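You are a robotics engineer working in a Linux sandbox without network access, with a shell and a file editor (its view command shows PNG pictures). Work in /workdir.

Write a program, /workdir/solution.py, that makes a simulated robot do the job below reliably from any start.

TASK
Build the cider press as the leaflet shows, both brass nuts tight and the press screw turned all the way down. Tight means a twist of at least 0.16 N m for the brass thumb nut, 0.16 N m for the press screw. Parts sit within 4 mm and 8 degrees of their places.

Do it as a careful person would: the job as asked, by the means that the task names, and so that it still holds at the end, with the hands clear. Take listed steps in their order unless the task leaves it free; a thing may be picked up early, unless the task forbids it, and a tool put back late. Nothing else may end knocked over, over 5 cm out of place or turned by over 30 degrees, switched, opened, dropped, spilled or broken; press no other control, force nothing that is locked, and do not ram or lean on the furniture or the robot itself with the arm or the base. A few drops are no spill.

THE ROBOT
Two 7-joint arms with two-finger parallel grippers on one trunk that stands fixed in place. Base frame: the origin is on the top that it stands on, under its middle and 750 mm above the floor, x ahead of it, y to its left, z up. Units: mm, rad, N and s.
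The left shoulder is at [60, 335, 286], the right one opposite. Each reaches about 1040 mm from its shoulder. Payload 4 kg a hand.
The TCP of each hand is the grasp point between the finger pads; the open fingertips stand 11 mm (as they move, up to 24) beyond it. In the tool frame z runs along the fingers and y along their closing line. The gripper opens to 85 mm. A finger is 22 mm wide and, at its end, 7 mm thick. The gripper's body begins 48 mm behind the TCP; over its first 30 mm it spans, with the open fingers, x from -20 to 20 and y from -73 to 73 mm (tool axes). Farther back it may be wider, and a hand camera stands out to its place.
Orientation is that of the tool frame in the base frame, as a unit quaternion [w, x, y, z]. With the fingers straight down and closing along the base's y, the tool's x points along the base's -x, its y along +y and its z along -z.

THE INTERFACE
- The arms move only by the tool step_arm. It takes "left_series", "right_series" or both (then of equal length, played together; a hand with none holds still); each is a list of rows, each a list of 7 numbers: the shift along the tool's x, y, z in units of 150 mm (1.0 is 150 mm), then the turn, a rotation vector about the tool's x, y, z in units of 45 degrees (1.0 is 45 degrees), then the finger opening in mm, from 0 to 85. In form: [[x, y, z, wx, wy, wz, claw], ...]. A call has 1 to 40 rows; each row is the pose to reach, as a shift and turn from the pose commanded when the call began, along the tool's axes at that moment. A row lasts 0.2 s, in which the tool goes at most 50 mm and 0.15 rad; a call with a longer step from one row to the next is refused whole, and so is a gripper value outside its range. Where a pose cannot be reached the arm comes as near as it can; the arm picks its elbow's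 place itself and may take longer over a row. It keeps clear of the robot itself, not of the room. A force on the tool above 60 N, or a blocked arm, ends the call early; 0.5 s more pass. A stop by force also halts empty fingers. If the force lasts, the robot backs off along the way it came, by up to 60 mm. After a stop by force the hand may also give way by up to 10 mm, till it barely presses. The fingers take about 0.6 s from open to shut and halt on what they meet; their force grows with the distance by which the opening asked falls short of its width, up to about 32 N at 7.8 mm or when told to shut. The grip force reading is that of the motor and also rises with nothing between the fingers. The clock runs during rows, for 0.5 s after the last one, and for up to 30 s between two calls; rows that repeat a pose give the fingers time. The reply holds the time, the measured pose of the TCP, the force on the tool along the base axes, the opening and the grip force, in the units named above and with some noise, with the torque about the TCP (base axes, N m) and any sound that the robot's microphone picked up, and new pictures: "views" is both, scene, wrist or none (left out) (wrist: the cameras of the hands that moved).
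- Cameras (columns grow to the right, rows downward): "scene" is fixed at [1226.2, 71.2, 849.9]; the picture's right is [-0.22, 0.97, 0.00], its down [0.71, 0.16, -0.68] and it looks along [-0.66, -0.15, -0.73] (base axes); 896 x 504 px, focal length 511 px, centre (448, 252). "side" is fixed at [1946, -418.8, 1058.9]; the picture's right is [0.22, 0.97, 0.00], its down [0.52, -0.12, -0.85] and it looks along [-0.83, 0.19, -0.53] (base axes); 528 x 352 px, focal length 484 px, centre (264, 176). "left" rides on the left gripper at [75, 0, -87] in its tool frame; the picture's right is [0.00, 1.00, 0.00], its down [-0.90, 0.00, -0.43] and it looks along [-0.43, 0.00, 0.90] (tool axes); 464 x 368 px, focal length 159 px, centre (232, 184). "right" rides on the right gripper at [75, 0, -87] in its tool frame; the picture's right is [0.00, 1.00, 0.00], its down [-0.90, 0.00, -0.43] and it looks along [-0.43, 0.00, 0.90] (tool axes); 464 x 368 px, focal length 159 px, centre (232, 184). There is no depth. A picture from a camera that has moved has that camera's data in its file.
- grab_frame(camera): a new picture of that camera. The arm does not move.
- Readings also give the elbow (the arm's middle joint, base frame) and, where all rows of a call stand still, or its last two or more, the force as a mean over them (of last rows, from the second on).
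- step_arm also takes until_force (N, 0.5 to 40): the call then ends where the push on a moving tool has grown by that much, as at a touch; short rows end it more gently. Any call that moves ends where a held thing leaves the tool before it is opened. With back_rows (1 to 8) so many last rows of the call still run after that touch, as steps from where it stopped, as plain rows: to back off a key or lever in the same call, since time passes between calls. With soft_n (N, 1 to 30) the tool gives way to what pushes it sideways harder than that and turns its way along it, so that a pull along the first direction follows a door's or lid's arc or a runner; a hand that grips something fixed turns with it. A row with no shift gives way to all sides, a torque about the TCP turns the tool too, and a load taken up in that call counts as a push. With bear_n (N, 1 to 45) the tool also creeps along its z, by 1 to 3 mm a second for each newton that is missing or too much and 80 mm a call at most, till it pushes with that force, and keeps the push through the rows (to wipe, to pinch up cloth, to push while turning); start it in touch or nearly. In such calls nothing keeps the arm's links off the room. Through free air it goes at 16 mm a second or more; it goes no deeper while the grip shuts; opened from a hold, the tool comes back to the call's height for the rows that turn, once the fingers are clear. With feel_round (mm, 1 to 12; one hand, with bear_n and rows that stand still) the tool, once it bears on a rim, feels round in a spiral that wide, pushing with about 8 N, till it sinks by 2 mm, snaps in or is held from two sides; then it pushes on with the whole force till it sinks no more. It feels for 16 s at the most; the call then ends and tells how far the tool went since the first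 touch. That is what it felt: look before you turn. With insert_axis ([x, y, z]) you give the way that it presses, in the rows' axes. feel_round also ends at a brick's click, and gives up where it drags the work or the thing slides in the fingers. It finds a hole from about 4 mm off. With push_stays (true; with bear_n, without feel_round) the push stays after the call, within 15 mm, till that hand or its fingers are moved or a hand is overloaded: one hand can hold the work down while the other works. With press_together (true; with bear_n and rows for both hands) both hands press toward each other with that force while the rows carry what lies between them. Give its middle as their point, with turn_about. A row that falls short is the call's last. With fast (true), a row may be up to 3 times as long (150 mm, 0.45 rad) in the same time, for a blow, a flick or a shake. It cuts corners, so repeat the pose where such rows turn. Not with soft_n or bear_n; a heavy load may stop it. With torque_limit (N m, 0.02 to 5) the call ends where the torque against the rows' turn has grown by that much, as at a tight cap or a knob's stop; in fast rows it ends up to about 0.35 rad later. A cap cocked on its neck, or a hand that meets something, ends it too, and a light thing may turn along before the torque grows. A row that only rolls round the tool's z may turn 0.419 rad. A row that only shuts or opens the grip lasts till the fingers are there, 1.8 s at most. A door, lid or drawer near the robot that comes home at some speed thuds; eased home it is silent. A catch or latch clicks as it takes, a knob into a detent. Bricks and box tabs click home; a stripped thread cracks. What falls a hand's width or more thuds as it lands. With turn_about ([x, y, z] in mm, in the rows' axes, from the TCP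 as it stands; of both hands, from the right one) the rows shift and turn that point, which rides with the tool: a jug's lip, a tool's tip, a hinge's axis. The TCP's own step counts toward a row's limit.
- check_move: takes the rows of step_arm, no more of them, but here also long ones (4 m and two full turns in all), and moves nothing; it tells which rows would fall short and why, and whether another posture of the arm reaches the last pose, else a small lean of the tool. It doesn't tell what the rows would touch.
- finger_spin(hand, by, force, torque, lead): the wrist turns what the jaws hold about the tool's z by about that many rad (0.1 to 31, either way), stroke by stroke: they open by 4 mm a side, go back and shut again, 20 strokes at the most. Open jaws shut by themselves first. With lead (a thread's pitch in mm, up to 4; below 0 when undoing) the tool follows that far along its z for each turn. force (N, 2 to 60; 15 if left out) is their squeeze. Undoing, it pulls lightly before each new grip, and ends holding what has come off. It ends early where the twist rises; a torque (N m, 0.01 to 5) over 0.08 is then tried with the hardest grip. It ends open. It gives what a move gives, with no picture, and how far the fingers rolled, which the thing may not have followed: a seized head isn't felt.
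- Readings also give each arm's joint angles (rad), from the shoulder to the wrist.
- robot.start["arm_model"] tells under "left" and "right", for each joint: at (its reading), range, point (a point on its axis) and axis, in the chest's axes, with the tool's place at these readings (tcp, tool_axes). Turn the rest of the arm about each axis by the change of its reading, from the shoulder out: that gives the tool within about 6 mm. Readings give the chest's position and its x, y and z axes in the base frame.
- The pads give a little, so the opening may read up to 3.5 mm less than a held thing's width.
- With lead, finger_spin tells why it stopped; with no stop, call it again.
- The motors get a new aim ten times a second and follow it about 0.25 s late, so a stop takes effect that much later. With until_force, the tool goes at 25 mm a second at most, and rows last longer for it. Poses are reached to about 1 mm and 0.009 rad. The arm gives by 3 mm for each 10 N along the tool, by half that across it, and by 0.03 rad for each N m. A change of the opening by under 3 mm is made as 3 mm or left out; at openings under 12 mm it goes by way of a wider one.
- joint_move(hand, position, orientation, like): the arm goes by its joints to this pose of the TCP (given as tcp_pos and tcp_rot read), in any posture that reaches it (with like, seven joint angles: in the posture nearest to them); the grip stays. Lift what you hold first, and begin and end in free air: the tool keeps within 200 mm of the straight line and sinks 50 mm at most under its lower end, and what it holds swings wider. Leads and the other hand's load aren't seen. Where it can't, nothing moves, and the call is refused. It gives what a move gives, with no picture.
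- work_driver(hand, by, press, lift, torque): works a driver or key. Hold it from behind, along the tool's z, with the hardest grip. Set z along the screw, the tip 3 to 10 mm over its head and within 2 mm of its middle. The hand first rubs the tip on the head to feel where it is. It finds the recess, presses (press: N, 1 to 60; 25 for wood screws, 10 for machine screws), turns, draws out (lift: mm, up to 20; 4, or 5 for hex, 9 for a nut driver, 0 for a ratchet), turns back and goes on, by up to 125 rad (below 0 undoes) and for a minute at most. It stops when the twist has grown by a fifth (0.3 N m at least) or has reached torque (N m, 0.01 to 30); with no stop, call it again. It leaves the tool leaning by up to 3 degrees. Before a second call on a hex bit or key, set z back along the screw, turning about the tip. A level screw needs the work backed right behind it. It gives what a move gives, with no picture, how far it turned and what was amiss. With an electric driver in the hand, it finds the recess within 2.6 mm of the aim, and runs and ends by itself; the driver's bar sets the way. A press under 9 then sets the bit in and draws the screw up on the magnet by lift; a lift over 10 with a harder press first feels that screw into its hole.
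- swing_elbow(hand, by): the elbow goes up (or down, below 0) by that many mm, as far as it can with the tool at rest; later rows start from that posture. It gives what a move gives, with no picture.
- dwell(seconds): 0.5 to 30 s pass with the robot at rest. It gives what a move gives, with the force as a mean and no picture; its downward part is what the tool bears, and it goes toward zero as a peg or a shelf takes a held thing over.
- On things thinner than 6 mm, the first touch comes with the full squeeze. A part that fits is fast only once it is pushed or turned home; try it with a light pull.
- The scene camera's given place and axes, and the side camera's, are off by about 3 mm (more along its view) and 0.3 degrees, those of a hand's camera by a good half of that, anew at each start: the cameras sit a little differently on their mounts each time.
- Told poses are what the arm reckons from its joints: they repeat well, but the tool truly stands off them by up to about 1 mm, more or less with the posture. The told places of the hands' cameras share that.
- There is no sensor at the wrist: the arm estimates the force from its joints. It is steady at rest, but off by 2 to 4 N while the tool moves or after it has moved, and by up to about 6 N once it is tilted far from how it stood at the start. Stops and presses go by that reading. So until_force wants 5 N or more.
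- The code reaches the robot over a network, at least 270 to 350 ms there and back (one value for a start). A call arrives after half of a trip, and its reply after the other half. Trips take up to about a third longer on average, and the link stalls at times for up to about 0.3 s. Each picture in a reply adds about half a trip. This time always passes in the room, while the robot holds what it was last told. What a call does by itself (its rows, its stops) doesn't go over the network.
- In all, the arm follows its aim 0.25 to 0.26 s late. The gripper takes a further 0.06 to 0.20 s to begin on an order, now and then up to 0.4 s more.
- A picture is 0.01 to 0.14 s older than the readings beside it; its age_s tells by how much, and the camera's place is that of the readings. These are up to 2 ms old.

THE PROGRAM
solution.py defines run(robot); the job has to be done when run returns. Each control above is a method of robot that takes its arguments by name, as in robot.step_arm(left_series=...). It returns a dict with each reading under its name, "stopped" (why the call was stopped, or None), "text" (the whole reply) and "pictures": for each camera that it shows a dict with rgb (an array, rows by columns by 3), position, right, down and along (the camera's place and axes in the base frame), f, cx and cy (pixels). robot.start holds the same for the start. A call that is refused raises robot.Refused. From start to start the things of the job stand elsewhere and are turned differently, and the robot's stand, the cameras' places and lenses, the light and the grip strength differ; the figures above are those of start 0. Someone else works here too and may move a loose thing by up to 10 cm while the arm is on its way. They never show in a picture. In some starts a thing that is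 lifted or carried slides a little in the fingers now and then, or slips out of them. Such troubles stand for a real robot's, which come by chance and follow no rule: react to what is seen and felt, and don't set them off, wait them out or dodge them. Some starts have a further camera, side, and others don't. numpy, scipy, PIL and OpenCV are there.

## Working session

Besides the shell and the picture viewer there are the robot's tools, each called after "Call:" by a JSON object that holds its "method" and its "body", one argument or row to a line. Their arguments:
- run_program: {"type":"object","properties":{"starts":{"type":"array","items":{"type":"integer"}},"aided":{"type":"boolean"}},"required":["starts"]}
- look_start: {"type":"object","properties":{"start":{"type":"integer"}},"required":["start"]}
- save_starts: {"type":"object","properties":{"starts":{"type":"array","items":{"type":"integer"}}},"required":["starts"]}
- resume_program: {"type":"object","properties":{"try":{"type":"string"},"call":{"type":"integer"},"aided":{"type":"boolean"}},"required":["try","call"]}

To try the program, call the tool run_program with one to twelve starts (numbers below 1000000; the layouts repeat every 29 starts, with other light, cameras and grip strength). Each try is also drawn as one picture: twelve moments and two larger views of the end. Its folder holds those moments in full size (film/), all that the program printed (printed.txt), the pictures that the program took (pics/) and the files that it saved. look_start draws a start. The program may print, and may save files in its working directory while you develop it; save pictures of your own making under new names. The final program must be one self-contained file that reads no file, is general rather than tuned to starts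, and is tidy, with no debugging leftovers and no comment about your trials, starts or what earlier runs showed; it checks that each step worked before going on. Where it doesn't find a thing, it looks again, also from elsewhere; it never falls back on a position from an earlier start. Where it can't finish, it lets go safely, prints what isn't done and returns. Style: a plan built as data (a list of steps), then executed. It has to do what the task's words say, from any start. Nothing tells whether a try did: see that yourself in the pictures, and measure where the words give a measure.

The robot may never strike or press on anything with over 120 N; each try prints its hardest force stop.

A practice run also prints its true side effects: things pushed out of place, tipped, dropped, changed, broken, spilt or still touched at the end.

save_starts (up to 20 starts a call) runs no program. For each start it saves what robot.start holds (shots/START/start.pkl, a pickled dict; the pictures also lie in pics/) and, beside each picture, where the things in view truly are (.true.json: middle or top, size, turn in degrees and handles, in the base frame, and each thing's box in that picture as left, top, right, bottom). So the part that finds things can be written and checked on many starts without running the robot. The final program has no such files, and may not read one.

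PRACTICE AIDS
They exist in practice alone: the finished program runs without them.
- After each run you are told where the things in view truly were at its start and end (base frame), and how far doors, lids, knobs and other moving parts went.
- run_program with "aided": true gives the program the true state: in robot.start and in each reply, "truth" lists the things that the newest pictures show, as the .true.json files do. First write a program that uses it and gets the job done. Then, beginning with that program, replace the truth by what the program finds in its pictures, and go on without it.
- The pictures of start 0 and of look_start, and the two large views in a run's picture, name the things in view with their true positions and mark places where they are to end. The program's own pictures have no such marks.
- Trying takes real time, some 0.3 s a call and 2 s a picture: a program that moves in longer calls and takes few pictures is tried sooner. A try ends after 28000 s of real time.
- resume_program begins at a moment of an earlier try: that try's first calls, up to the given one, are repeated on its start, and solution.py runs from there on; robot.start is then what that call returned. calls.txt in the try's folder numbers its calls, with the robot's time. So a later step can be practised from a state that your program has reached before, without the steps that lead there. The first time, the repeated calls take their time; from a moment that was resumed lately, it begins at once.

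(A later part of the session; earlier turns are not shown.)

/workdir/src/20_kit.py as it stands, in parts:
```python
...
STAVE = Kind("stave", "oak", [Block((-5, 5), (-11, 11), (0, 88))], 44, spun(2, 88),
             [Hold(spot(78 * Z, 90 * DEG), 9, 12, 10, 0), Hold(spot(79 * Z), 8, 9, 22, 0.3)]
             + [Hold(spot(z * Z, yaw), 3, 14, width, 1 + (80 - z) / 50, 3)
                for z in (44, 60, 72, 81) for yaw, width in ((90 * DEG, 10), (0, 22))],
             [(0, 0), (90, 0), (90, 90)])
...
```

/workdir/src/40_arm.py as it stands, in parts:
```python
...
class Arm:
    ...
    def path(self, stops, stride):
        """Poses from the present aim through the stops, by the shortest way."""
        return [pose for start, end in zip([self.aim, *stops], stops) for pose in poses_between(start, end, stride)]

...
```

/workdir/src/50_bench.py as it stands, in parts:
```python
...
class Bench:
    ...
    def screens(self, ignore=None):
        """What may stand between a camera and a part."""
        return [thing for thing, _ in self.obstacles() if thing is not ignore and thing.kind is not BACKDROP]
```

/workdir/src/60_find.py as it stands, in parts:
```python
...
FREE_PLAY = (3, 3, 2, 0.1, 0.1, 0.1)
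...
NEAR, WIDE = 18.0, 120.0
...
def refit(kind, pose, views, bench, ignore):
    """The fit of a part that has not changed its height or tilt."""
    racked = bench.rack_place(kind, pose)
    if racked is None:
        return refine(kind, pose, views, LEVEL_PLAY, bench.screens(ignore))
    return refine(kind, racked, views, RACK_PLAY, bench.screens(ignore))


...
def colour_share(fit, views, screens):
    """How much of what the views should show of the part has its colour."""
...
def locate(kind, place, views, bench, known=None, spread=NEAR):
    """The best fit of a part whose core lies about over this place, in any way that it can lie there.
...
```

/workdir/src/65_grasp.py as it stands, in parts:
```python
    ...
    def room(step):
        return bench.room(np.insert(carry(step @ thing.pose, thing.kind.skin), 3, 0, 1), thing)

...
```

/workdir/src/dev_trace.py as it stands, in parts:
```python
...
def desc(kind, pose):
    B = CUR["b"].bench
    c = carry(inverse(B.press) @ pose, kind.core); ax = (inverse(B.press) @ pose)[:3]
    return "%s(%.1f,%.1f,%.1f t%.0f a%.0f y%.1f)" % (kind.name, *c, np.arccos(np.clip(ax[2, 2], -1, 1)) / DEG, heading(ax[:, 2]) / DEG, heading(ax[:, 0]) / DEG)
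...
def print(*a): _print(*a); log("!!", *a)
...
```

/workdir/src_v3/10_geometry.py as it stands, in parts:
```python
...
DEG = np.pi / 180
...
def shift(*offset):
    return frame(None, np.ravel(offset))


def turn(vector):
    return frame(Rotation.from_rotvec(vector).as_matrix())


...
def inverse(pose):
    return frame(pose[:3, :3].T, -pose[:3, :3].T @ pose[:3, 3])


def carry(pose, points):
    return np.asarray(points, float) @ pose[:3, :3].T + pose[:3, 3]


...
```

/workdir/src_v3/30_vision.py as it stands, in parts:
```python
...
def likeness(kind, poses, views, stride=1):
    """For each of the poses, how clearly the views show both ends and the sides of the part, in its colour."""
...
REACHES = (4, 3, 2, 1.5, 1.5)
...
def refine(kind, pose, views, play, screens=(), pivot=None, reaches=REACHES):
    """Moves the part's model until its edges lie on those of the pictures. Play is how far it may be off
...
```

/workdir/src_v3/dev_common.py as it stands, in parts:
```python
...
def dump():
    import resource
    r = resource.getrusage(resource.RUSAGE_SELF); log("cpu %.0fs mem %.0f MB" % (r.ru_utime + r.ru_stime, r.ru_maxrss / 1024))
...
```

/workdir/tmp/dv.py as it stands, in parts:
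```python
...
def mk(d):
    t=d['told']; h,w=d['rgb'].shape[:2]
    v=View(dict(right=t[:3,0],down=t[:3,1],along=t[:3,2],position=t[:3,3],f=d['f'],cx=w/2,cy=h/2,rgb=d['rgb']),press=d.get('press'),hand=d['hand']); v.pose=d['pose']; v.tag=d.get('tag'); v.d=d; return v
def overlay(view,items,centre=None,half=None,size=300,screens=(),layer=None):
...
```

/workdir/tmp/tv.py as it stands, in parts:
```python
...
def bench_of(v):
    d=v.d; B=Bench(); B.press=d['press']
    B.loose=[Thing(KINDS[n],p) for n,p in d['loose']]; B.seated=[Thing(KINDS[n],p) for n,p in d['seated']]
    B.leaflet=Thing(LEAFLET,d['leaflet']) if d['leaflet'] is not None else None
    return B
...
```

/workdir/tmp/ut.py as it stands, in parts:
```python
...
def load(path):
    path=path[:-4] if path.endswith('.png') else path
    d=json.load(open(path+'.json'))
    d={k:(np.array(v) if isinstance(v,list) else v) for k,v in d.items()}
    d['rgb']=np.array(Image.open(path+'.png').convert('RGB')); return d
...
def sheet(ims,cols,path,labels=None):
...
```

```bash
cd /workdir; cat tmp/dv.py tmp/tv.py tmp/mkset.py tmp/ed.py; ls tmp | head -80; df -h /workdir | tail -1; free -m
```

```text
import os,sys,pickle,json,time,glob; sys.path.insert(0,'/workdir/tmp')
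for _f in sorted(glob.glob('/workdir/src/[1-9][0-9]_*.py')): exec(compile(open(_f).read(),_f,'exec'))
from ut import load, sheet
from PIL import Image, ImageDraw
np.set_printoptions(precision=2,suppress=True,linewidth=200)
def mk(d):
    t=d['told']; h,w=d['rgb'].shape[:2]
    v=View(dict(right=t[:3,0],down=t[:3,1],along=t[:3,2],position=t[:3,3],f=d['f'],cx=w/2,cy=h/2,rgb=d['rgb']),press=d.get('press'),hand=d['hand']); v.pose=d['pose']; v.tag=d.get('tag'); v.d=d; return v
def overlay(view,items,centre=None,half=None,size=300,screens=(),layer=None):
    # items: list of (kind,pose)
    pts=[view.project(carry(p,outline(s,p,view,screens).points)) for s,p in items]
    allp=np.concatenate(pts) if pts else np.zeros((0,2))
    if centre is None: c=(allp.min(0)+allp.max(0))/2 if len(allp) else view.middle
    else: c=view.project(centre)
    if half is None: half=max(20,np.ptp(allp,axis=0).max()*.62) if len(allp) else 100
    k=size/2/half
    M=np.array([[k,0,size/2-k*c[0]],[0,k,size/2-k*c[1]]])
    src=view.rgb.astype('f4') if layer is None else np.dstack([view.layer(layer)*255]*3)
    im=np.clip(cv2.warpAffine(src,M,(size,size),flags=cv2.INTER_CUBIC),0,255).astype('u1')
    for i,P in enumerate(pts):
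        for q in P*k+M[:,2]: cv2.circle(im,(int(q[0]*16),int(q[1]*16)),14,[(0,255,255),(255,0,255),(0,255,0),(0,80,255)][i%4],-1,cv2.LINE_AA,4)
    return im
def views_of(run):
    d=f'/workdir/runs/{run}'
    f=open((d if os.path.isdir(d) else sorted(glob.glob(d+'*'))[0])+'/views.pkl','rb'); out=[]
    while True:
        try: x=pickle.load(f)
        except Exception: break
        out+=x if isinstance(x,list) else [x]
    return [mk(v) for v in out]
def survey(run):
    V=views_of(run)
    B=Bench(); B.press=[v for v in V if 'press' in v.d][0].d['press']
    for v in V: v.press=B.press
    return B,[v for v in V if v.tag in('call','calr','sur')],[v for v in V if v.tag=='room'],V[0].d.get('truth')
RUNS=[r.split('/')[-1] for r in sorted(glob.glob('/workdir/runs/01[67]_*'))]
def desc(B,f):
    c=carry(inverse(B.press)@f.pose,f.kind.core); ax=(inverse(B.press)@f.pose)[:3]
    return "%s(%.1f,%.1f,%.1f t%.0f a%.0f y%.1f)"%(f.kind.name,*c,np.arccos(np.clip(ax[2,2],-1,1))/DEG,heading(ax[:,2])/DEG,heading(ax[:,0])/DEG)
# usage: tv.py RUN TAGREGEX STEPREGEX [half] : shows traced views with the believed things drawn
from dv import *
import re
KINDS={k.name:k for k in (STAVE,HOOP,PLUNGER,CAP,BEAM,NUT,SCREW)}
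def bench_of(v):
    d=v.d; B=Bench(); B.press=d['press']
    B.loose=[Thing(KINDS[n],p) for n,p in d['loose']]; B.seated=[Thing(KINDS[n],p) for n,p in d['seated']]
    B.leaflet=Thing(LEAFLET,d['leaflet']) if d['leaflet'] is not None else None
    return B
def pick(run,tag,step):
    return [v for v in views_of(run) if re.search(tag,v.tag) and re.search(step,v.d['step'])]
if __name__=='__main__':
    V=pick(*sys.argv[1:4]); ims=[]
    for v in V:
        im=np.clip(v.rgb,0,255).astype('u1')
        ims.append(Image.fromarray(im))
    cols=2 if len(ims)<=4 else 3 if len(ims)<=9 else 4 if len(ims)<=16 else 6
    w=1480//cols
    sheet([i.resize((w,int(i.height*w/i.width)),Image.LANCZOS) for i in ims],cols,'/workdir/tmp/a.png',["%s %s #%d"%(v.tag,v.d['step'][-12:],v.d['call']) for v in V])
# groups of views on which a stave was looked for, with the place aimed at
from tv import *
SIG=[unit(np.array(s)) for s in ((-0.25,0,1),(-0.15,0.5,1),(-0.15,-0.5,1))]
def meet(vs):
    best=(9e9,None)
    for ch in itertools.product(SIG,repeat=len(vs)):
        A=np.zeros((3,3));b=np.zeros(3);L=[]
        for v,s in zip(vs,ch):
            e=carry(v.hand[0],CAMERA_PLACE); d=v.hand[0][:3,:3]@s; P=np.eye(3)-np.outer(d,d); A+=P;b+=P@e;L.append((P,e,d))
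        p=np.linalg.solve(A+1e-9*np.eye(3),b); err=max(np.linalg.norm(P@(p-e)) for P,e,d in L)+sum(max(0,100-(p-e)@d) for P,e,d in L)+max(0,-p[2])
        if err<best[0]: best=(err,p)
    return best
out=[]
for run in sorted(glob.glob('/workdir/runs/02[56]_*')):
    run=run.split('/')[-1]; V=views_of(run); i=0; n0=len(out)
    while i<len(V):
        v=V[i]; n={'look_closer':2,'examine':2,'leads':4}.get(v.tag)
        g=V[i:i+n] if n else []
        if n and len(g)==n and all(x.tag==v.tag for x in g) and 'stave' in v.d['step'] and v.d['call']>75:
            err,p=meet(g)
            if err<6:
                out.append(dict(run=run,tag=v.tag,call=g[-1].d['call'],place=p,views=[x.d for x in g])); i+=n; continue
        i+=1
    print(run,len(out)-n0)
keep=[g for g in out if not (g['run']=='026_start1' and g['call']>1100)]
pickle.dump(keep,open('staveset.pkl','wb')); print(len(keep),sum(g['tag']=='leads' for g in keep))
import glob
def sub(a, b, n=1):
    hits=[(p,open(p).read()) for p in sorted(glob.glob('/workdir/src/[1-9][0-9]_*.py'))]
    total=sum(s.count(a) for p,s in hits)
    assert total==n,(a[:80],total)
    for p,s in hits:
        if a in s: open(p,'w').write(s.replace(a,b))
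def swap(start, end, new):
    """replace from the start marker up to (not including) the end marker (None: end of file)"""
    hits=[(p,open(p).read()) for p in sorted(glob.glob('/workdir/src/[1-9][0-9]_*.py'))]
    hits=[(p,s) for p,s in hits if start in s]
    assert len(hits)==1 and hits[0][1].count(start)==1,(start,len(hits))
    p,s=hits[0]; i=s.index(start); j=len(s) if end is None else s.index(end,i+1)
    open(p,'w').write(s[:i]+new+s[j:])
a.png
b.png
cal0.py
cal_left.npy
cal_right.npy
d1.txt
d2.txt
d7a.pkl
d7b.pkl
dry.py
dv.py
e1.py
e2.py
e3.py
ed.py
fk.py
ims0.pkl
ims5.pkl
lib0.py
m0.png
m1.png
m2.png
m3.png
m4.png
meas.py
mem.txt
mkset.py
o0.png
o1.png
o1.txt
o2.png
o2.txt
oak.npz
ortho.py
s1.txt
s2.txt
scene.py
show.py
staveset.pkl
stock_016_start10.pkl
stock_017_start29.pkl
stock_017_start33.pkl
stock_017_start35.pkl
stock_017_start38.pkl
stock_017_start41.pkl
stock_017_start42.pkl
stock_017_start46.pkl
stock_017_start48.pkl
stock_017_start52.pkl
stock_017_start55.pkl
t1.py
t2.py
t3.py
t4.py
t5.py
t6.py
t7.py
t8.py
t_base.py
t_d0.py
t_d1.py
t_d2.py
t_d3.py
t_d4.py
t_d5.py
t_d6.py
t_d7.py
t_dim.py
t_ex.py
t_find.py
t_h.py
t_h2.py
t_hold.py
t_leaf.py
t_map.py
t_ns.py
t_p.py
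t_pd.py
t_pd2.py
t_pd3.py
/dev/vda        252G  3.9G   78G   5% /
               total        used        free      shared  buff/cache   available
Mem:            3984         333        2565          13        1315        3650
Swap:              0           0           0
```

```bash
cd /workdir && ls runs/026* && grep -v "^    off" runs/026*/*start1/log.txt 2>/dev/null | cut -c1-200 | sed -n 1,140p
```

```text
runs/026_start1:
calls.txt
film
film.png
log.txt
pics
printed.txt
solution.py
views.pkl

runs/026_start10:
calls.txt
film
film.png
log.txt
pics
printed.txt
solution.py
views.pkl

runs/026_start3:
calls.txt
film
film.png
log.txt
pics
printed.txt
solution.py
views.pkl

runs/026_start5:
calls.txt
film
film.png
log.txt
pics
printed.txt
solution.py
views.pkl

runs/026_start8:
calls.txt
film
film.png
log.txt
pics
printed.txt
solution.py
views.pkl

runs/026_start9:
calls.txt
film
film.png
log.txt
pics
printed.txt
solution.py
views.pkl
```

```bash
cd /workdir && grep -v "^    off" runs/026_start1/log.txt | cut -c1-170 | sed -n 1,150p
```

```text
FIT left [483.88  81.62   0.     0.     0.   789.48] [ 0.36 -0.66  2.78 -5.09  2.54 -1.34]
FIT right [484.81  81.55   0.     0.     0.   780.52] [-1.24  1.73 -0.11  4.88 -5.41  2.34]
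  locate leads 17 hoop(263.4,53.7,17.0 t0 a16 y0.4) 0.53 11.4s
  locate leads 17 beam(264.3,-60.2,18.0 t0 a-6 y0.6) 0.56 9.8s
  locate leads 17 plunger(-166.1,65.2,21.0 t0 a-127 y-120.6) 0.48 14.0s
  locate leads 17 screw(-174.0,-169.0,26.0 t90 a-95 y-5.0) 0.45 11.3s
  locate leads 17 nut(174.1,-118.4,19.0 t0 a139 y-0.1) 0.34 4.7s
  locate leads 17 cap(174.9,-119.6,17.0 t0 a54 y-84.4) 0.57 4.7s
  locate leads 17 nut(361.9,-126.1,19.0 t0 a-42 y-28.8) 0.57 4.1s
  locate leads 17 cap(362.4,-126.9,17.0 t0 a161 y-26.4) 0.39 3.9s
  locate leads 17 nut(298.3,-137.8,19.0 t0 a-125 y158.3) 0.52 4.4s
  locate leads 17 cap(298.1,-139.0,17.0 t0 a112 y59.6) 0.37 2.8s
  locate leads 17 nut(-266.5,54.2,35.8 t60 a-179 y-179.9) 0.25 3.2s
  locate leads 17 cap(-261.7,25.3,25.8 t81 a-179 y-178.9) 0.27 2.1s
  locate leads 17 nut(-216.3,49.2,23.9 t132 a15 y-179.6) 0.26 2.7s
  locate leads 17 cap(-213.5,43.0,28.4 t51 a179 y179.9) 0.29 2.4s
  locate leads 17 nut(-329.5,15.5,32.2 t35 a-179 y175.6) 0.37 2.6s
  locate leads 17 cap(-336.9,13.7,26.0 t37 a-174 y134.8) 0.23 2.2s
  locate leads 17 nut(-301.7,14.8,23.3 t135 a-1 y179.9) 0.47 2.3s
  locate leads 17 cap(-296.3,6.9,29.2 t40 a179 y180.0) 0.44 1.7s
  locate look_closer 2 nut(297.8,-137.9,19.0 t0 a-20 y63.4) 0.59 1.0s
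  locate look_closer 2 cap(296.4,-137.8,17.0 t0 a46 y-58.2) 0.34 0.8s
STOCK 243s 12 nut(297.8,-137.9,19.0 t0 a-20 y63.4) nut(361.9,-126.1,19.0 t0 a-42 y-28.8) cap(174.9,-119.6,17.0 t0 a54 y-84.4) screw(-174.0,-169.0,26.0 t90 a-95 y-5.0) plu
== set stave 1  #71 322s
  plan left w10 tip [-0.   -1.17 60.71] lean 10/10 ease 1.00/0.99 -> stave(51.2,13.7,71.0 t0 a0 y15.0) 0.6s
  width 10.1
  DROP stave row 4 [-238.86  -79.81   46.38]
!! set stave 1: the stave slipped out of the fingers
  locate leads 4 stave(-239.0,-79.8,53.0 t0 a-150 y-0.0) 0.35 11.3s
  locate look_closer 2 stave(-239.1,-72.7,54.2 t9 a-92 y1.9) 0.41 0.7s
STOCK 103s 12 nut(297.8,-137.9,19.0 t0 a-20 y63.4) nut(361.9,-126.1,19.0 t0 a-42 y-28.8) cap(174.9,-119.6,17.0 t0 a54 y-84.4) screw(-174.0,-169.0,26.0 t90 a-95 y-5.0) plu
== set stave 1  #118 450s
  plan left w10 tip [-0.   -1.17 60.71] lean 1/10 ease 1.00/0.99 -> stave(51.2,13.7,71.0 t0 a0 y15.0) 0.3s
  width 10.1
  see_load stave sup 0.54 d [ 0.27 -0.    0.04] [0.   0.76 0.  ] 1
  see_load stave sup 0.54 d [ 0.27 -0.    0.04] [0.   0.75 0.  ] 1
  sieve [-1.33  0.66  0.5 ]
  feel touch [49.25 14.4  41.83] left 20.8 F [-1.6, 1.8, 2.0]
  feel touch [50.89 13.54 41.76] left 20.7 F [-2.2, 0.5, 3.8]
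  feel touch [48.54 16.46 41.42] left 20.4 F [-1.8, -0.9, 0.6]
  feel touch [51.3  14.41 41.64] left 20.6 F [-0.7, 2.6, 1.5]
  feel touch [48.43 14.61 41.62] left 20.6 F [-0.6, 1.8, 0.9]
  feel touch [49.86 16.4  41.23] left 20.2 F [-0.2, 1.9, 3.2]
  feel touch [49.43 13.99 41.83] left 20.8 F [-1.4, 2.9, 2.8]
  feel touch [52.07 12.81 41.73] left 20.7 F [-1.6, 0.3, 2.5]
  feel touch [51.47 14.83 41.82] left 20.8 F [-1.5, 3.2, 1.5]
  feel touch [52.   16.23 41.35] left 20.3 F [0.2, 2.5, 0.9]
  feel touch [50.46 16.86 41.13] left 20.1 F [-1.7, 1.1, -1.1]
  feel touch [49.66 17.67 41.22] left 20.2 F [0.7, 1.2, 2.3]
  feel touch [48.19 16.35 41.34] left 20.3 F [-1.5, 1.6, 2.4]
  feel touch [47.55 15.3  41.23] left 20.2 F [-0.7, 0.7, 1.0]
  feel touch [47.37 13.24 42.73] left 21.7 F [-1.5, -0.1, 2.9]
  feel touch [48.68 12.68 41.44] left 20.4 F [-1.4, 2.5, 2.0]
  feel touch [50.17 13.08 41.72] left 20.7 F [-1.6, 1.9, 1.4]
!! set stave 1: the stave does not go in
  see_load stave sup 0.46 d [-0.16 -0.11  0.03] [-0.   0.5 -0. ] 1
  see_load stave sup 0.46 d [-0.16 -0.11  0.03] [-0.   0.5 -0. ] 1
  feel touch [-238.81  -65.85   10.52] left 5.7 F [-1.4, 1.5, 2.2]
STOCK 61s 12 nut(297.8,-137.9,19.0 t0 a-20 y63.4) nut(361.9,-126.1,19.0 t0 a-42 y-28.8) cap(174.9,-119.6,17.0 t0 a54 y-84.4) screw(-174.0,-169.0,26.0 t90 a-95 y-5.0) plun
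== set stave 1  #197 698s
  plan left w10 tip [-0.   -1.17 60.71] lean 1/10 ease 1.00/0.99 -> stave(51.2,13.7,71.0 t0 a0 y15.0) 0.3s
  width 10.1
  DROP stave row 5 [-238.93  -65.71   55.59]
!! set stave 1: the stave slipped out of the fingers
  locate leads 4 stave(-239.0,-79.3,53.0 t0 a-28 y0.0) 0.22 11.8s
  locate look_closer 2 stave(-239.3,-77.9,65.3 t2 a103 y1.0) 0.47 0.8s
STOCK 124s 12 stave(-239.3,-77.9,65.3 t2 a103 y1.0) nut(297.8,-137.9,19.0 t0 a-20 y63.4) nut(361.9,-126.1,19.0 t0 a-42 y-28.8) cap(174.9,-119.6,17.0 t0 a54 y-84.4) screw(
== set stave 1  #252 847s
  locate examine 2 stave(-240.5,-78.4,62.6 t2 a173 y3.5) 0.43 0.7s
  plan left w10 tip [-0.   -1.17 60.71] lean 11/10 ease 1.00/0.99 -> stave(51.2,13.7,71.0 t0 a0 y15.0) 0.4s
  take_hold stave sup 0.36 d [ 0.21 -1.65  0.11] [ 0.48 -0.11 -2.68] 1
  width 10.8
!! set stave 1: the left arm was stopped: stopped in row 3 (left hand): the force on the tool changed by as much as was asked; the commanded pose now lies on the row's li
  see_load stave sup 0.30 d [ 0.32  0.05 -0.  ] [ 0.   -0.02  0.  ] 1
  see_load stave sup 0.30 d [ 0.32  0.05 -0.  ] [ 0.   -0.02  0.  ] 1
  feel touch [-238.01  -79.65   32.88] left 20.3 F [-2.0, 1.9, 1.7]
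  feel touch [-236.28  -78.2    33.18] left 20.6 F [-1.6, 0.0, 4.2]
  feel touch [-238.44  -78.7    32.71] left 20.1 F [-0.3, 1.8, 1.6]
  feel touch [-235.14  -79.02   32.92] left 20.3 F [-2.8, 3.9, 0.2]
  feel touch [-239.05  -78.86   31.66] left 19.1 F [-1.2, 2.0, 1.5]
  feel touch [-236.88  -77.55   32.8 ] left 20.2 F [-0.9, 2.6, 1.7]
  feel touch [-237.15  -79.59   32.59] left 20.0 F [-0.8, 2.3, 0.1]
  feel touch [-236.05  -80.79   32.9 ] left 20.3 F [-1.5, 1.2, 1.9]
  feel touch [-234.53  -79.49   32.79] left 20.2 F [-1.2, 2.3, 2.8]
  feel touch [-234.89  -78.09   32.7 ] left 20.1 F [-0.7, 2.4, -0.1]
  feel touch [-236.3   -75.94   32.36] left 19.8 F [-1.5, 3.5, 1.1]
  feel touch [-237.59  -76.84   32.5 ] left 19.9 F [-1.5, 2.6, 0.2]
  feel touch [-238.98  -76.54   31.59] left 19.0 F [-0.5, 2.6, 0.0]
  feel touch [-238.96  -78.53   31.69] left 19.1 F [-0.9, 1.4, 0.8]
  feel touch [-238.9   -79.5    31.78] left 19.2 F [-1.9, 1.4, 1.5]
  feel touch [-239.08  -81.3    31.69] left 19.1 F [-1.7, 1.4, -0.1]
  feel touch [-235.61  -81.44   32.63] left 20.0 F [-0.7, 1.8, 2.1]
  locate leads 4 stave(-282.7,19.4,53.0 t0 a-45 y0.6) 0.18 11.7s
  locate leads 9 stave(-252.8,-79.2,51.1 t26 a176 y-8.5) 0.15 1.7s
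  locate leads 9 stave(-197.3,69.1,65.5 t2 a-36 y78.2) 0.12 1.5s
  locate leads 9 stave(20.5,77.4,37.8 t77 a-3 y90.4) 0.15 3.4s
  locate leads 9 stave(-123.8,85.4,33.2 t85 a172 y-97.5) 0.05 3.5s
  locate leads 9 stave(-309.0,-0.8,20.0 t90 a91 y-179.2) 0.09 2.0s
  locate look_closer 2 stave(-266.5,-81.0,65.8 t3 a-138 y0.8) 0.30 0.7s
  locate look_closer 2 stave(-164.1,95.0,26.4 t91 a3 y-169.5) 0.03 0.6s
  locate look_closer 2 stave(21.2,78.1,36.7 t77 a-3 y90.7) 0.05 0.7s
  locate look_closer 2 stave(-300.7,-9.6,105.9 t87 a71 y161.1) 0.14 0.6s
  locate look_closer 2 stave(-136.5,83.7,36.5 t95 a151 y-117.3) 0.12 0.6s
STOCK 191s 11 nut(297.8,-137.9,19.0 t0 a-20 y63.4) nut(361.9,-126.1,19.0 t0 a-42 y-28.8) cap(174.9,-119.6,17.0 t0 a54 y-84.4) screw(-174.0,-169.0,26.0 t90 a-95 y-5.0) plu
== set stave 1  #365 1210s
  plan left w10 tip [-0.   -1.17 60.71] lean 10/10 ease 0.94/0.99 -> stave(51.2,13.7,71.0 t0 a0 y15.0) 0.3s
  width 10.1
  see_load stave sup 0.61 d [0.48 0.22 0.  ] [-0.    0.05  0.  ] 1
  see_load stave sup 0.61 d [0.4  0.22 0.01] [-0.    0.11  0.  ] 1
  sieve [-1.26  0.66  0.49]
  feel touch [50.78 14.32 26.78] left 5.8 F [-1.1, 1.8, 1.4]
  see_seated stave sup 0.57 d [-0.52 -0.04 -0.  ] [ 0.01 -0.06  0.9 ] 1
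== set stave 2  #378 1270s
  plan left w10 tip [-0.   -1.33 60.71] lean 10/10 ease 1.00/1.00 -> stave(51.2,-13.7,71.0 t0 a0 y-15.0) 0.5s
  width 10.1
  see_load stave sup 0.43 d [-0.01 -0.03  0.  ] [ 0.   -0.05 -0.  ] 1
  see_load stave sup 0.44 d [-0.01 -0.03  0.  ] [ 0.   -0.05 -0.  ] 1
  sieve [-1.01  0.39  0.56]
  feel touch [ 50.45 -12.86  26.79] left 5.8 F [-1.7, 2.1, 2.0]
  see_seated stave sup 0.66 d [-0.86  0.19  0.  ] [0.   0.04 0.71] 1
== set stave 3  #391 1321s
  plan left w10 tip [-0.  0. 66.] lean 0/0 ease 1.00/1.00 -> stave(37.5,37.5,71.0 t0 a0 y45.0) 0.1s
!! set stave 3: the fingers did not shut on the stave as they should
  locate leads 4 stave(-280.0,-78.4,63.6 t3 a-41 y-0.3) 0.19 9.3s
  locate leads 4 stave(-272.9,-83.3,41.7 t121 a3 y172.1) 0.14 11.4s
  locate leads 9 stave(-333.1,-13.1,32.1 t90 a90 y-179.6) 0.12 0.9s
  locate leads 9 stave(-273.8,-68.1,34.2 t89 a151 y-118.7) 0.16 0.7s
  locate leads 9 stave(-185.5,73.7,66.0 t2 a-93 y150.5) 0.03 1.0s
  locate leads 9 stave(41.6,-27.0,126.8 t90 a45 y135.2) 0.06 0.9s
  locate leads 9 stave(-335.4,34.5,65.6 t1 a-96 y-6.2) 0.10 1.1s
  locate leads 9 stave(-311.8,39.1,99.5 t87 a0 y-0.6) 0.11 1.1s
  locate look_closer 2 stave(-335.8,-4.0,107.5 t90 a78 y168.2) 0.09 0.6s
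  locate look_closer 2 stave(-275.4,-74.3,26.2 t87 a170 y118.5) 0.06 0.6s
  locate look_closer 2 stave(-362.7,39.2,108.2 t86 a90 y-179.8) 0.29 0.6s
  locate look_closer 2 stave(-292.2,46.9,106.4 t89 a-0 y89.9) 0.06 0.6s
  locate look_closer 2 stave(42.9,-33.6,85.5 t3 a-111 y156.6) 0.07 0.6s
  locate look_closer 2 stave(-193.6,85.0,65.9 t1 a169 y60.0) 0.03 0.6s
STOCK 239s 8 nut(297.8,-137.9,19.0 t0 a-20 y63.4) nut(361.9,-126.1,19.0 t0 a-42 y-28.8) cap(174.9,-119.6,17.0 t0 a54 y-84.4) screw(-174.0,-169.0,26.0 t90 a-95 y-5.0) plun
== set stave 3  #480 1607s
  plan left w10 tip [-0.  0. 66.] lean 0/0 ease 1.00/1.00 -> stave(37.5,37.5,71.0 t0 a0 y45.0) 0.1s
  width 10.1
  see_load stave sup 0.66 d [-0.03  0.09 -0.  ] [-0.   -0.36  0.  ] 1
  see_load stave sup 0.66 d [-0.03  0.09 -0.  ] [-0.   -0.36  0.  ] 1
  sieve [-1.03  0.38  0.55]
  feel touch [36.14 38.19 26.8 ] left 5.8 F [-3.3, 0.1, 1.1]
  see_seated stave sup 0.65 d [-0.38 -0.48 -0.  ] [ 0.05 -0.06  0.67] 1
== set stave 4  #493 1660s
  plan left w10 tip [-0.  0. 66.] lean 0/0 ease 1.00/1.00 -> stave(37.5,-37.5,71.0 t0 a0 y135.0) 0.1s
  width 10.1
  see_load stave sup 0.49 d [0.74 0.13 0.  ] [-0.  0.  0.] 1
```

```bash
cd /workdir/tmp && cat > sset.py <<'E'
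from tv import *
def groups(f=lambda g: True):
    return [g for g in pickle.load(open('/workdir/tmp/staveset.pkl','rb')) if f(g)]
def setup(g):
    V=[mk(d) for d in g['views']]; B=bench_of(V[-1]); known=None
    if g['tag']=='examine':
        known=min([t for t in B.loose if t.kind is STAVE],key=lambda t:np.linalg.norm(t.core-g['place']))
    return V,B,known
def run_group(g):
    V,B,known=setup(g)
    return locate(STAVE,g['place'],V,B,known,WIDE if g['tag']=='leads' else NEAR),V,B
E
python - <<'E'
import sys; sys.path.insert(0,'/workdir/tmp')
from sset import *
G=groups()
import collections
print(collections.Counter((g['run'],g['tag']) for g in G))
for g in G:
    if g['run']=='026_start1' and g['call']<480:
        B=bench_of(mk(g['views'][0])); print(g['tag'],g['call'],carry(inverse(B.press),g['place']))
pickle.dump([g for g in G if g['run']=='026_start1' and g['call']<480],open('/workdir/tmp/s1.pkl','wb'))
E
```

```text
Counter({('026_start1', 'look_closer'): 40, ('025_start1', 'look_closer'): 27, ('026_start1', 'leads'): 21, ('025_start5', 'look_closer'): 16, ('025_start3', 'examine'): 13, ('026_start10', 'examine'): 13, ('025_start1', 'leads'): 10, ('025_start8', 'look_closer'): 10, ('025_start5', 'leads'): 8, ('025_start8', 'leads'): 7, ('025_start8', 'examine'): 6, ('025_start0', 'leads'): 4, ('025_start3', 'leads'): 4, ('025_start5', 'examine'): 4, ('026_start1', 'examine'): 4, ('026_start3', 'examine'): 4, ('026_start5', 'examine'): 4, ('026_start8', 'examine'): 4, ('026_start9', 'examine'): 4, ('025_start0', 'examine'): 3, ('025_start2', 'leads'): 3, ('025_start2', 'examine'): 3, ('025_start3', 'look_closer'): 3, ('026_start3', 'leads'): 3, ('026_start5', 'leads'): 3, ('026_start8', 'leads'): 3, ('026_start9', 'leads'): 3, ('026_start9', 'look_closer'):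 3, ('025_start1', 'examine'): 2, ('026_start10', 'leads'): 2, ('026_start3', 'look_closer'): 2, ('025_start0', 'look_closer'): 1, ('026_start5', 'look_closer'): 1})
leads 112 [-239.    -79.95   30.48]
look_closer 118 [-238.34  -80.14   54.55]
leads 246 [-239.37  -72.21   29.82]
look_closer 252 [-239.11  -79.04   54.32]
examine 257 [-239.11  -77.74   64.11]
leads 336 [-238.41  -78.17   30.54]
look_closer 342 [-261.99  -78.25   53.1 ]
look_closer 349 [-181.3    85.74   52.68]
look_closer 355 [14.14 86.07 52.79]
look_closer 361 [-311.1   -22.68   52.87]
look_closer 365 [-143.1    75.63   53.9 ]
leads 438 [-280.86  -80.5    29.08]
leads 448 [-238.97  -78.54   30.14]
look_closer 453 [-352.98  -19.26   53.95]
look_closer 458 [-255.23  -78.73   54.26]
look_closer 463 [-352.87   40.55   54.16]
look_closer 467 [-304.52   51.12   54.79]
look_closer 473 [ 60.51 -18.57  51.88]
```

```bash
cd /workdir/tmp && cat > t.py <<'E'
from sset import *
G=pickle.load(open('s1.pkl','rb'))
ims=[];lab=[]
for g in G:
    if g['call'] in (112,118,252,257,336,342):
        V,B,k=setup(g)
        pose=B.press@shift(-239,-80,9)
        for v in V[:4]:
            ims.append(Image.fromarray(overlay(v,[(STAVE,pose)],centre=carry(pose,STAVE.core),half=70,size=370,screens=B.screens(k)))); lab.append("%s %d"%(g['tag'],g['call']))
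sheet(ims,4,'a.png',lab)
E
python t.py
```

```text
(no output)
```

View /workdir/tmp/a.png

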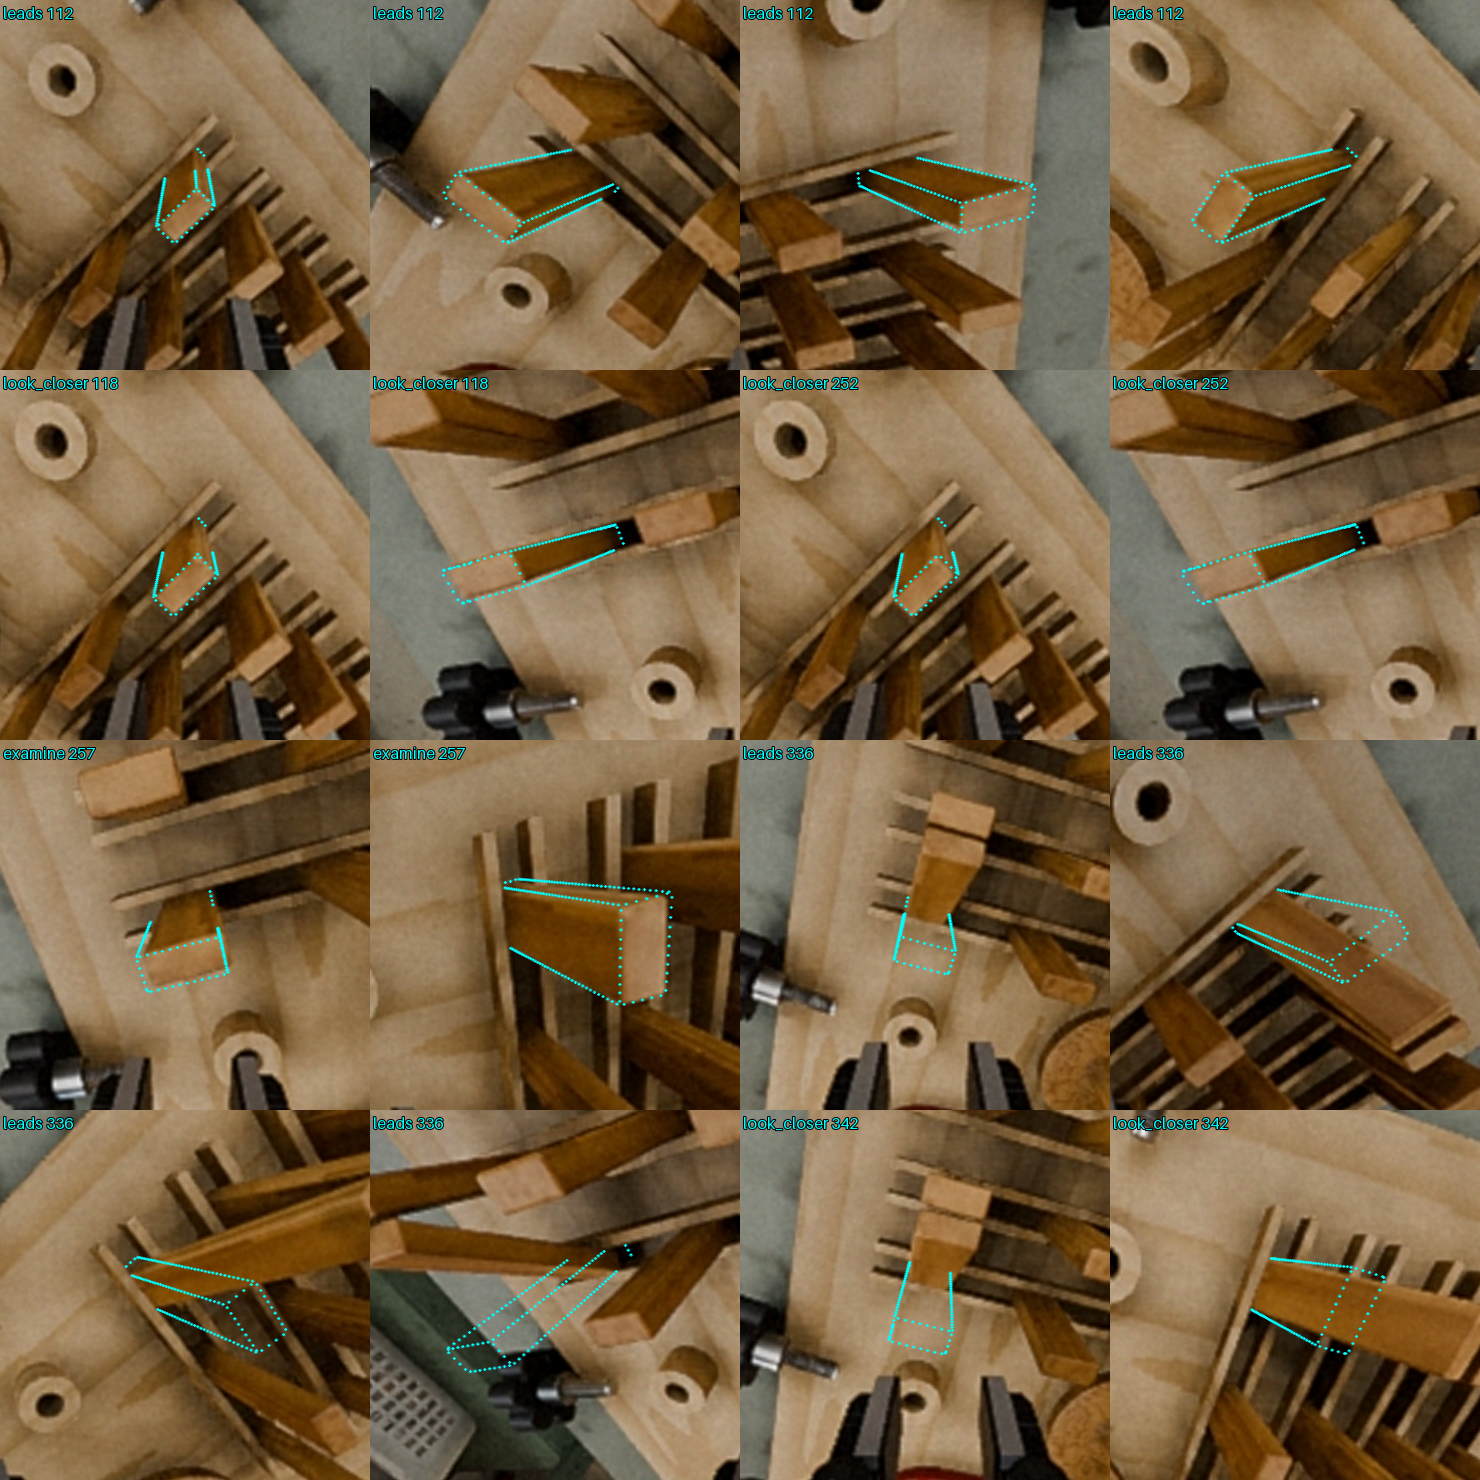

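```bash
cd /workdir/tmp && cat > t.py <<'E'
from sset import *
G=pickle.load(open('s1.pkl','rb'))
for g in G:
    if g['call'] in (112,118,246,252,257):
        V,B,k=setup(g); sc=B.screens(k)
        f=refit(STAVE,B.press@shift(-239,-80,9),V,B,k)
        print(g['tag'],g['call'],desc(B,f),"sup %.2f like %.2f colour %.2f"%(f.support,likeness(STAVE,f.pose[None],V)[0],colour_share(f,V,sc)))
        f=refine(STAVE,f.pose,V,FREE_PLAY,sc)
        print("     free",desc(B,f),"sup %.2f like %.2f colour %.2f"%(f.support,likeness(STAVE,f.pose[None],V)[0],colour_share(f,V,sc)))
        if g['tag']!='leads':
            f,_,_=run_group(g); f2=refine(STAVE,f.pose,V,FREE_PLAY,sc)
            print("     won ",desc(B,f),"%.2f sup %.2f like %.2f colour %.2f"%(f.support,f2.support,likeness(STAVE,f.pose[None],V)[0],colour_share(f,V,sc)))
    if g['call'] in (336,342):
        V,B,k=setup(g); sc=B.screens(k)
        for lean in (20,24,28):
          f=refine(STAVE,B.press@shift(-243,-80,14)@turn(-Y*lean*DEG),V,FREE_PLAY,sc,reaches=(6,4)+REACHES)
          print(g['tag'],g['call'],desc(B,f),"sup %.2f like %.2f colour %.2f"%(f.support,likeness(STAVE,f.pose[None],V)[0],colour_share(f,V,sc)), B.room(np.insert(carry(f.pose,STAVE.skin),3,0,1)))
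E
OMP_NUM_THREADS=1 python t.py
```

```text
leads 112 stave(-239.0,-79.9,53.0 t0 a-170 y-0.0) sup 0.44 like 0.31 colour 0.65
     free stave(-238.7,-79.9,52.1 t0 a-133 y0.5) sup 0.50 like 0.28 colour 0.65
look_closer 118 stave(-239.0,-80.1,53.0 t0 a-159 y0.0) sup 0.36 like 0.42 colour 0.62
     free stave(-239.2,-79.6,51.5 t0 a-107 y2.4) sup 0.54 like 0.45 colour 0.61
     won  stave(-238.8,-80.0,53.1 t1 a131 y4.1) 0.41 sup 0.58 like 0.42 colour 0.57
leads 246 stave(-239.0,-79.6,53.0 t0 a52 y0.0) sup 0.39 like 0.25 colour 0.68
     free stave(-238.8,-79.1,53.1 t1 a-117 y2.0) sup 0.43 like 0.26 colour 0.65
look_closer 252 stave(-239.0,-79.9,53.0 t0 a177 y0.0) sup 0.45 like 0.47 colour 0.66
     free stave(-238.8,-79.0,52.4 t0 a170 y2.5) sup 0.55 like 0.42 colour 0.63
     won  stave(-239.3,-79.4,65.0 t1 a-137 y0.0) 0.46 sup 0.46 like 0.36 colour 0.62
examine 257 stave(-239.0,-79.1,53.0 t0 a49 y0.0) sup 0.31 like 0.32 colour 0.73
     free stave(-240.0,-78.6,51.6 t1 a-42 y3.0) sup 0.55 like 0.25 colour 0.72
     won  stave(-240.6,-78.4,62.5 t2 a174 y3.4) 0.44 sup 0.44 like 0.35 colour 0.69
leads 336 stave(-258.0,-80.6,56.8 t29 a-179 y-0.7) sup 0.54 like 0.47 colour 0.78 -7.491843716815154
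leads 336 stave(-257.9,-80.6,56.7 t29 a-179 y-0.7) sup 0.53 like 0.46 colour 0.78 -7.474778241235413
leads 336 stave(-257.9,-80.6,56.6 t29 a-179 y-0.7) sup 0.53 like 0.45 colour 0.78 -7.428621232892468
look_closer 342 stave(-258.5,-80.5,55.9 t29 a-179 y-3.1) sup 0.60 like 0.54 colour 0.87 -7.475538989890978
look_closer 342 stave(-258.4,-80.5,55.2 t28 a-179 y-3.1) sup 0.57 like 0.52 colour 0.87 -7.351281959643245
look_closer 342 stave(-261.2,-80.5,53.6 t26 a-178 y-3.4) sup 0.51 like 0.37 colour 0.90 -6.5421387512690785
```

```bash
cd /workdir/tmp && cat > reg.py <<'E'
# reg.py NAME PART(0/1) : runs locate on the stave set
from sset import *
cv2.setNumThreads(1)
name,part=sys.argv[1],int(sys.argv[2]); out={}
G=groups()[part::2]
for g in G:
    t=time.time(); f,V,B=run_group(g)
    out[g['run'],g['call'],g['tag']]=(f.pose,f.support,desc(B,f),time.time()-t)
pickle.dump(out,open(f'reg_{name}_{part}.pkl','wb'))
E
cp -r ../src ../src_v4
(OMP_NUM_THREADS=1 python reg.py old 0 & OMP_NUM_THREADS=1 python reg.py old 1; wait) ; ls -la reg_old*
```

```text
-rw-r--r-- 1 agent agent 30213 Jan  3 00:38 reg_old_0.pkl
-rw-r--r-- 1 agent agent 30214 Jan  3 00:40 reg_old_1.pkl
```

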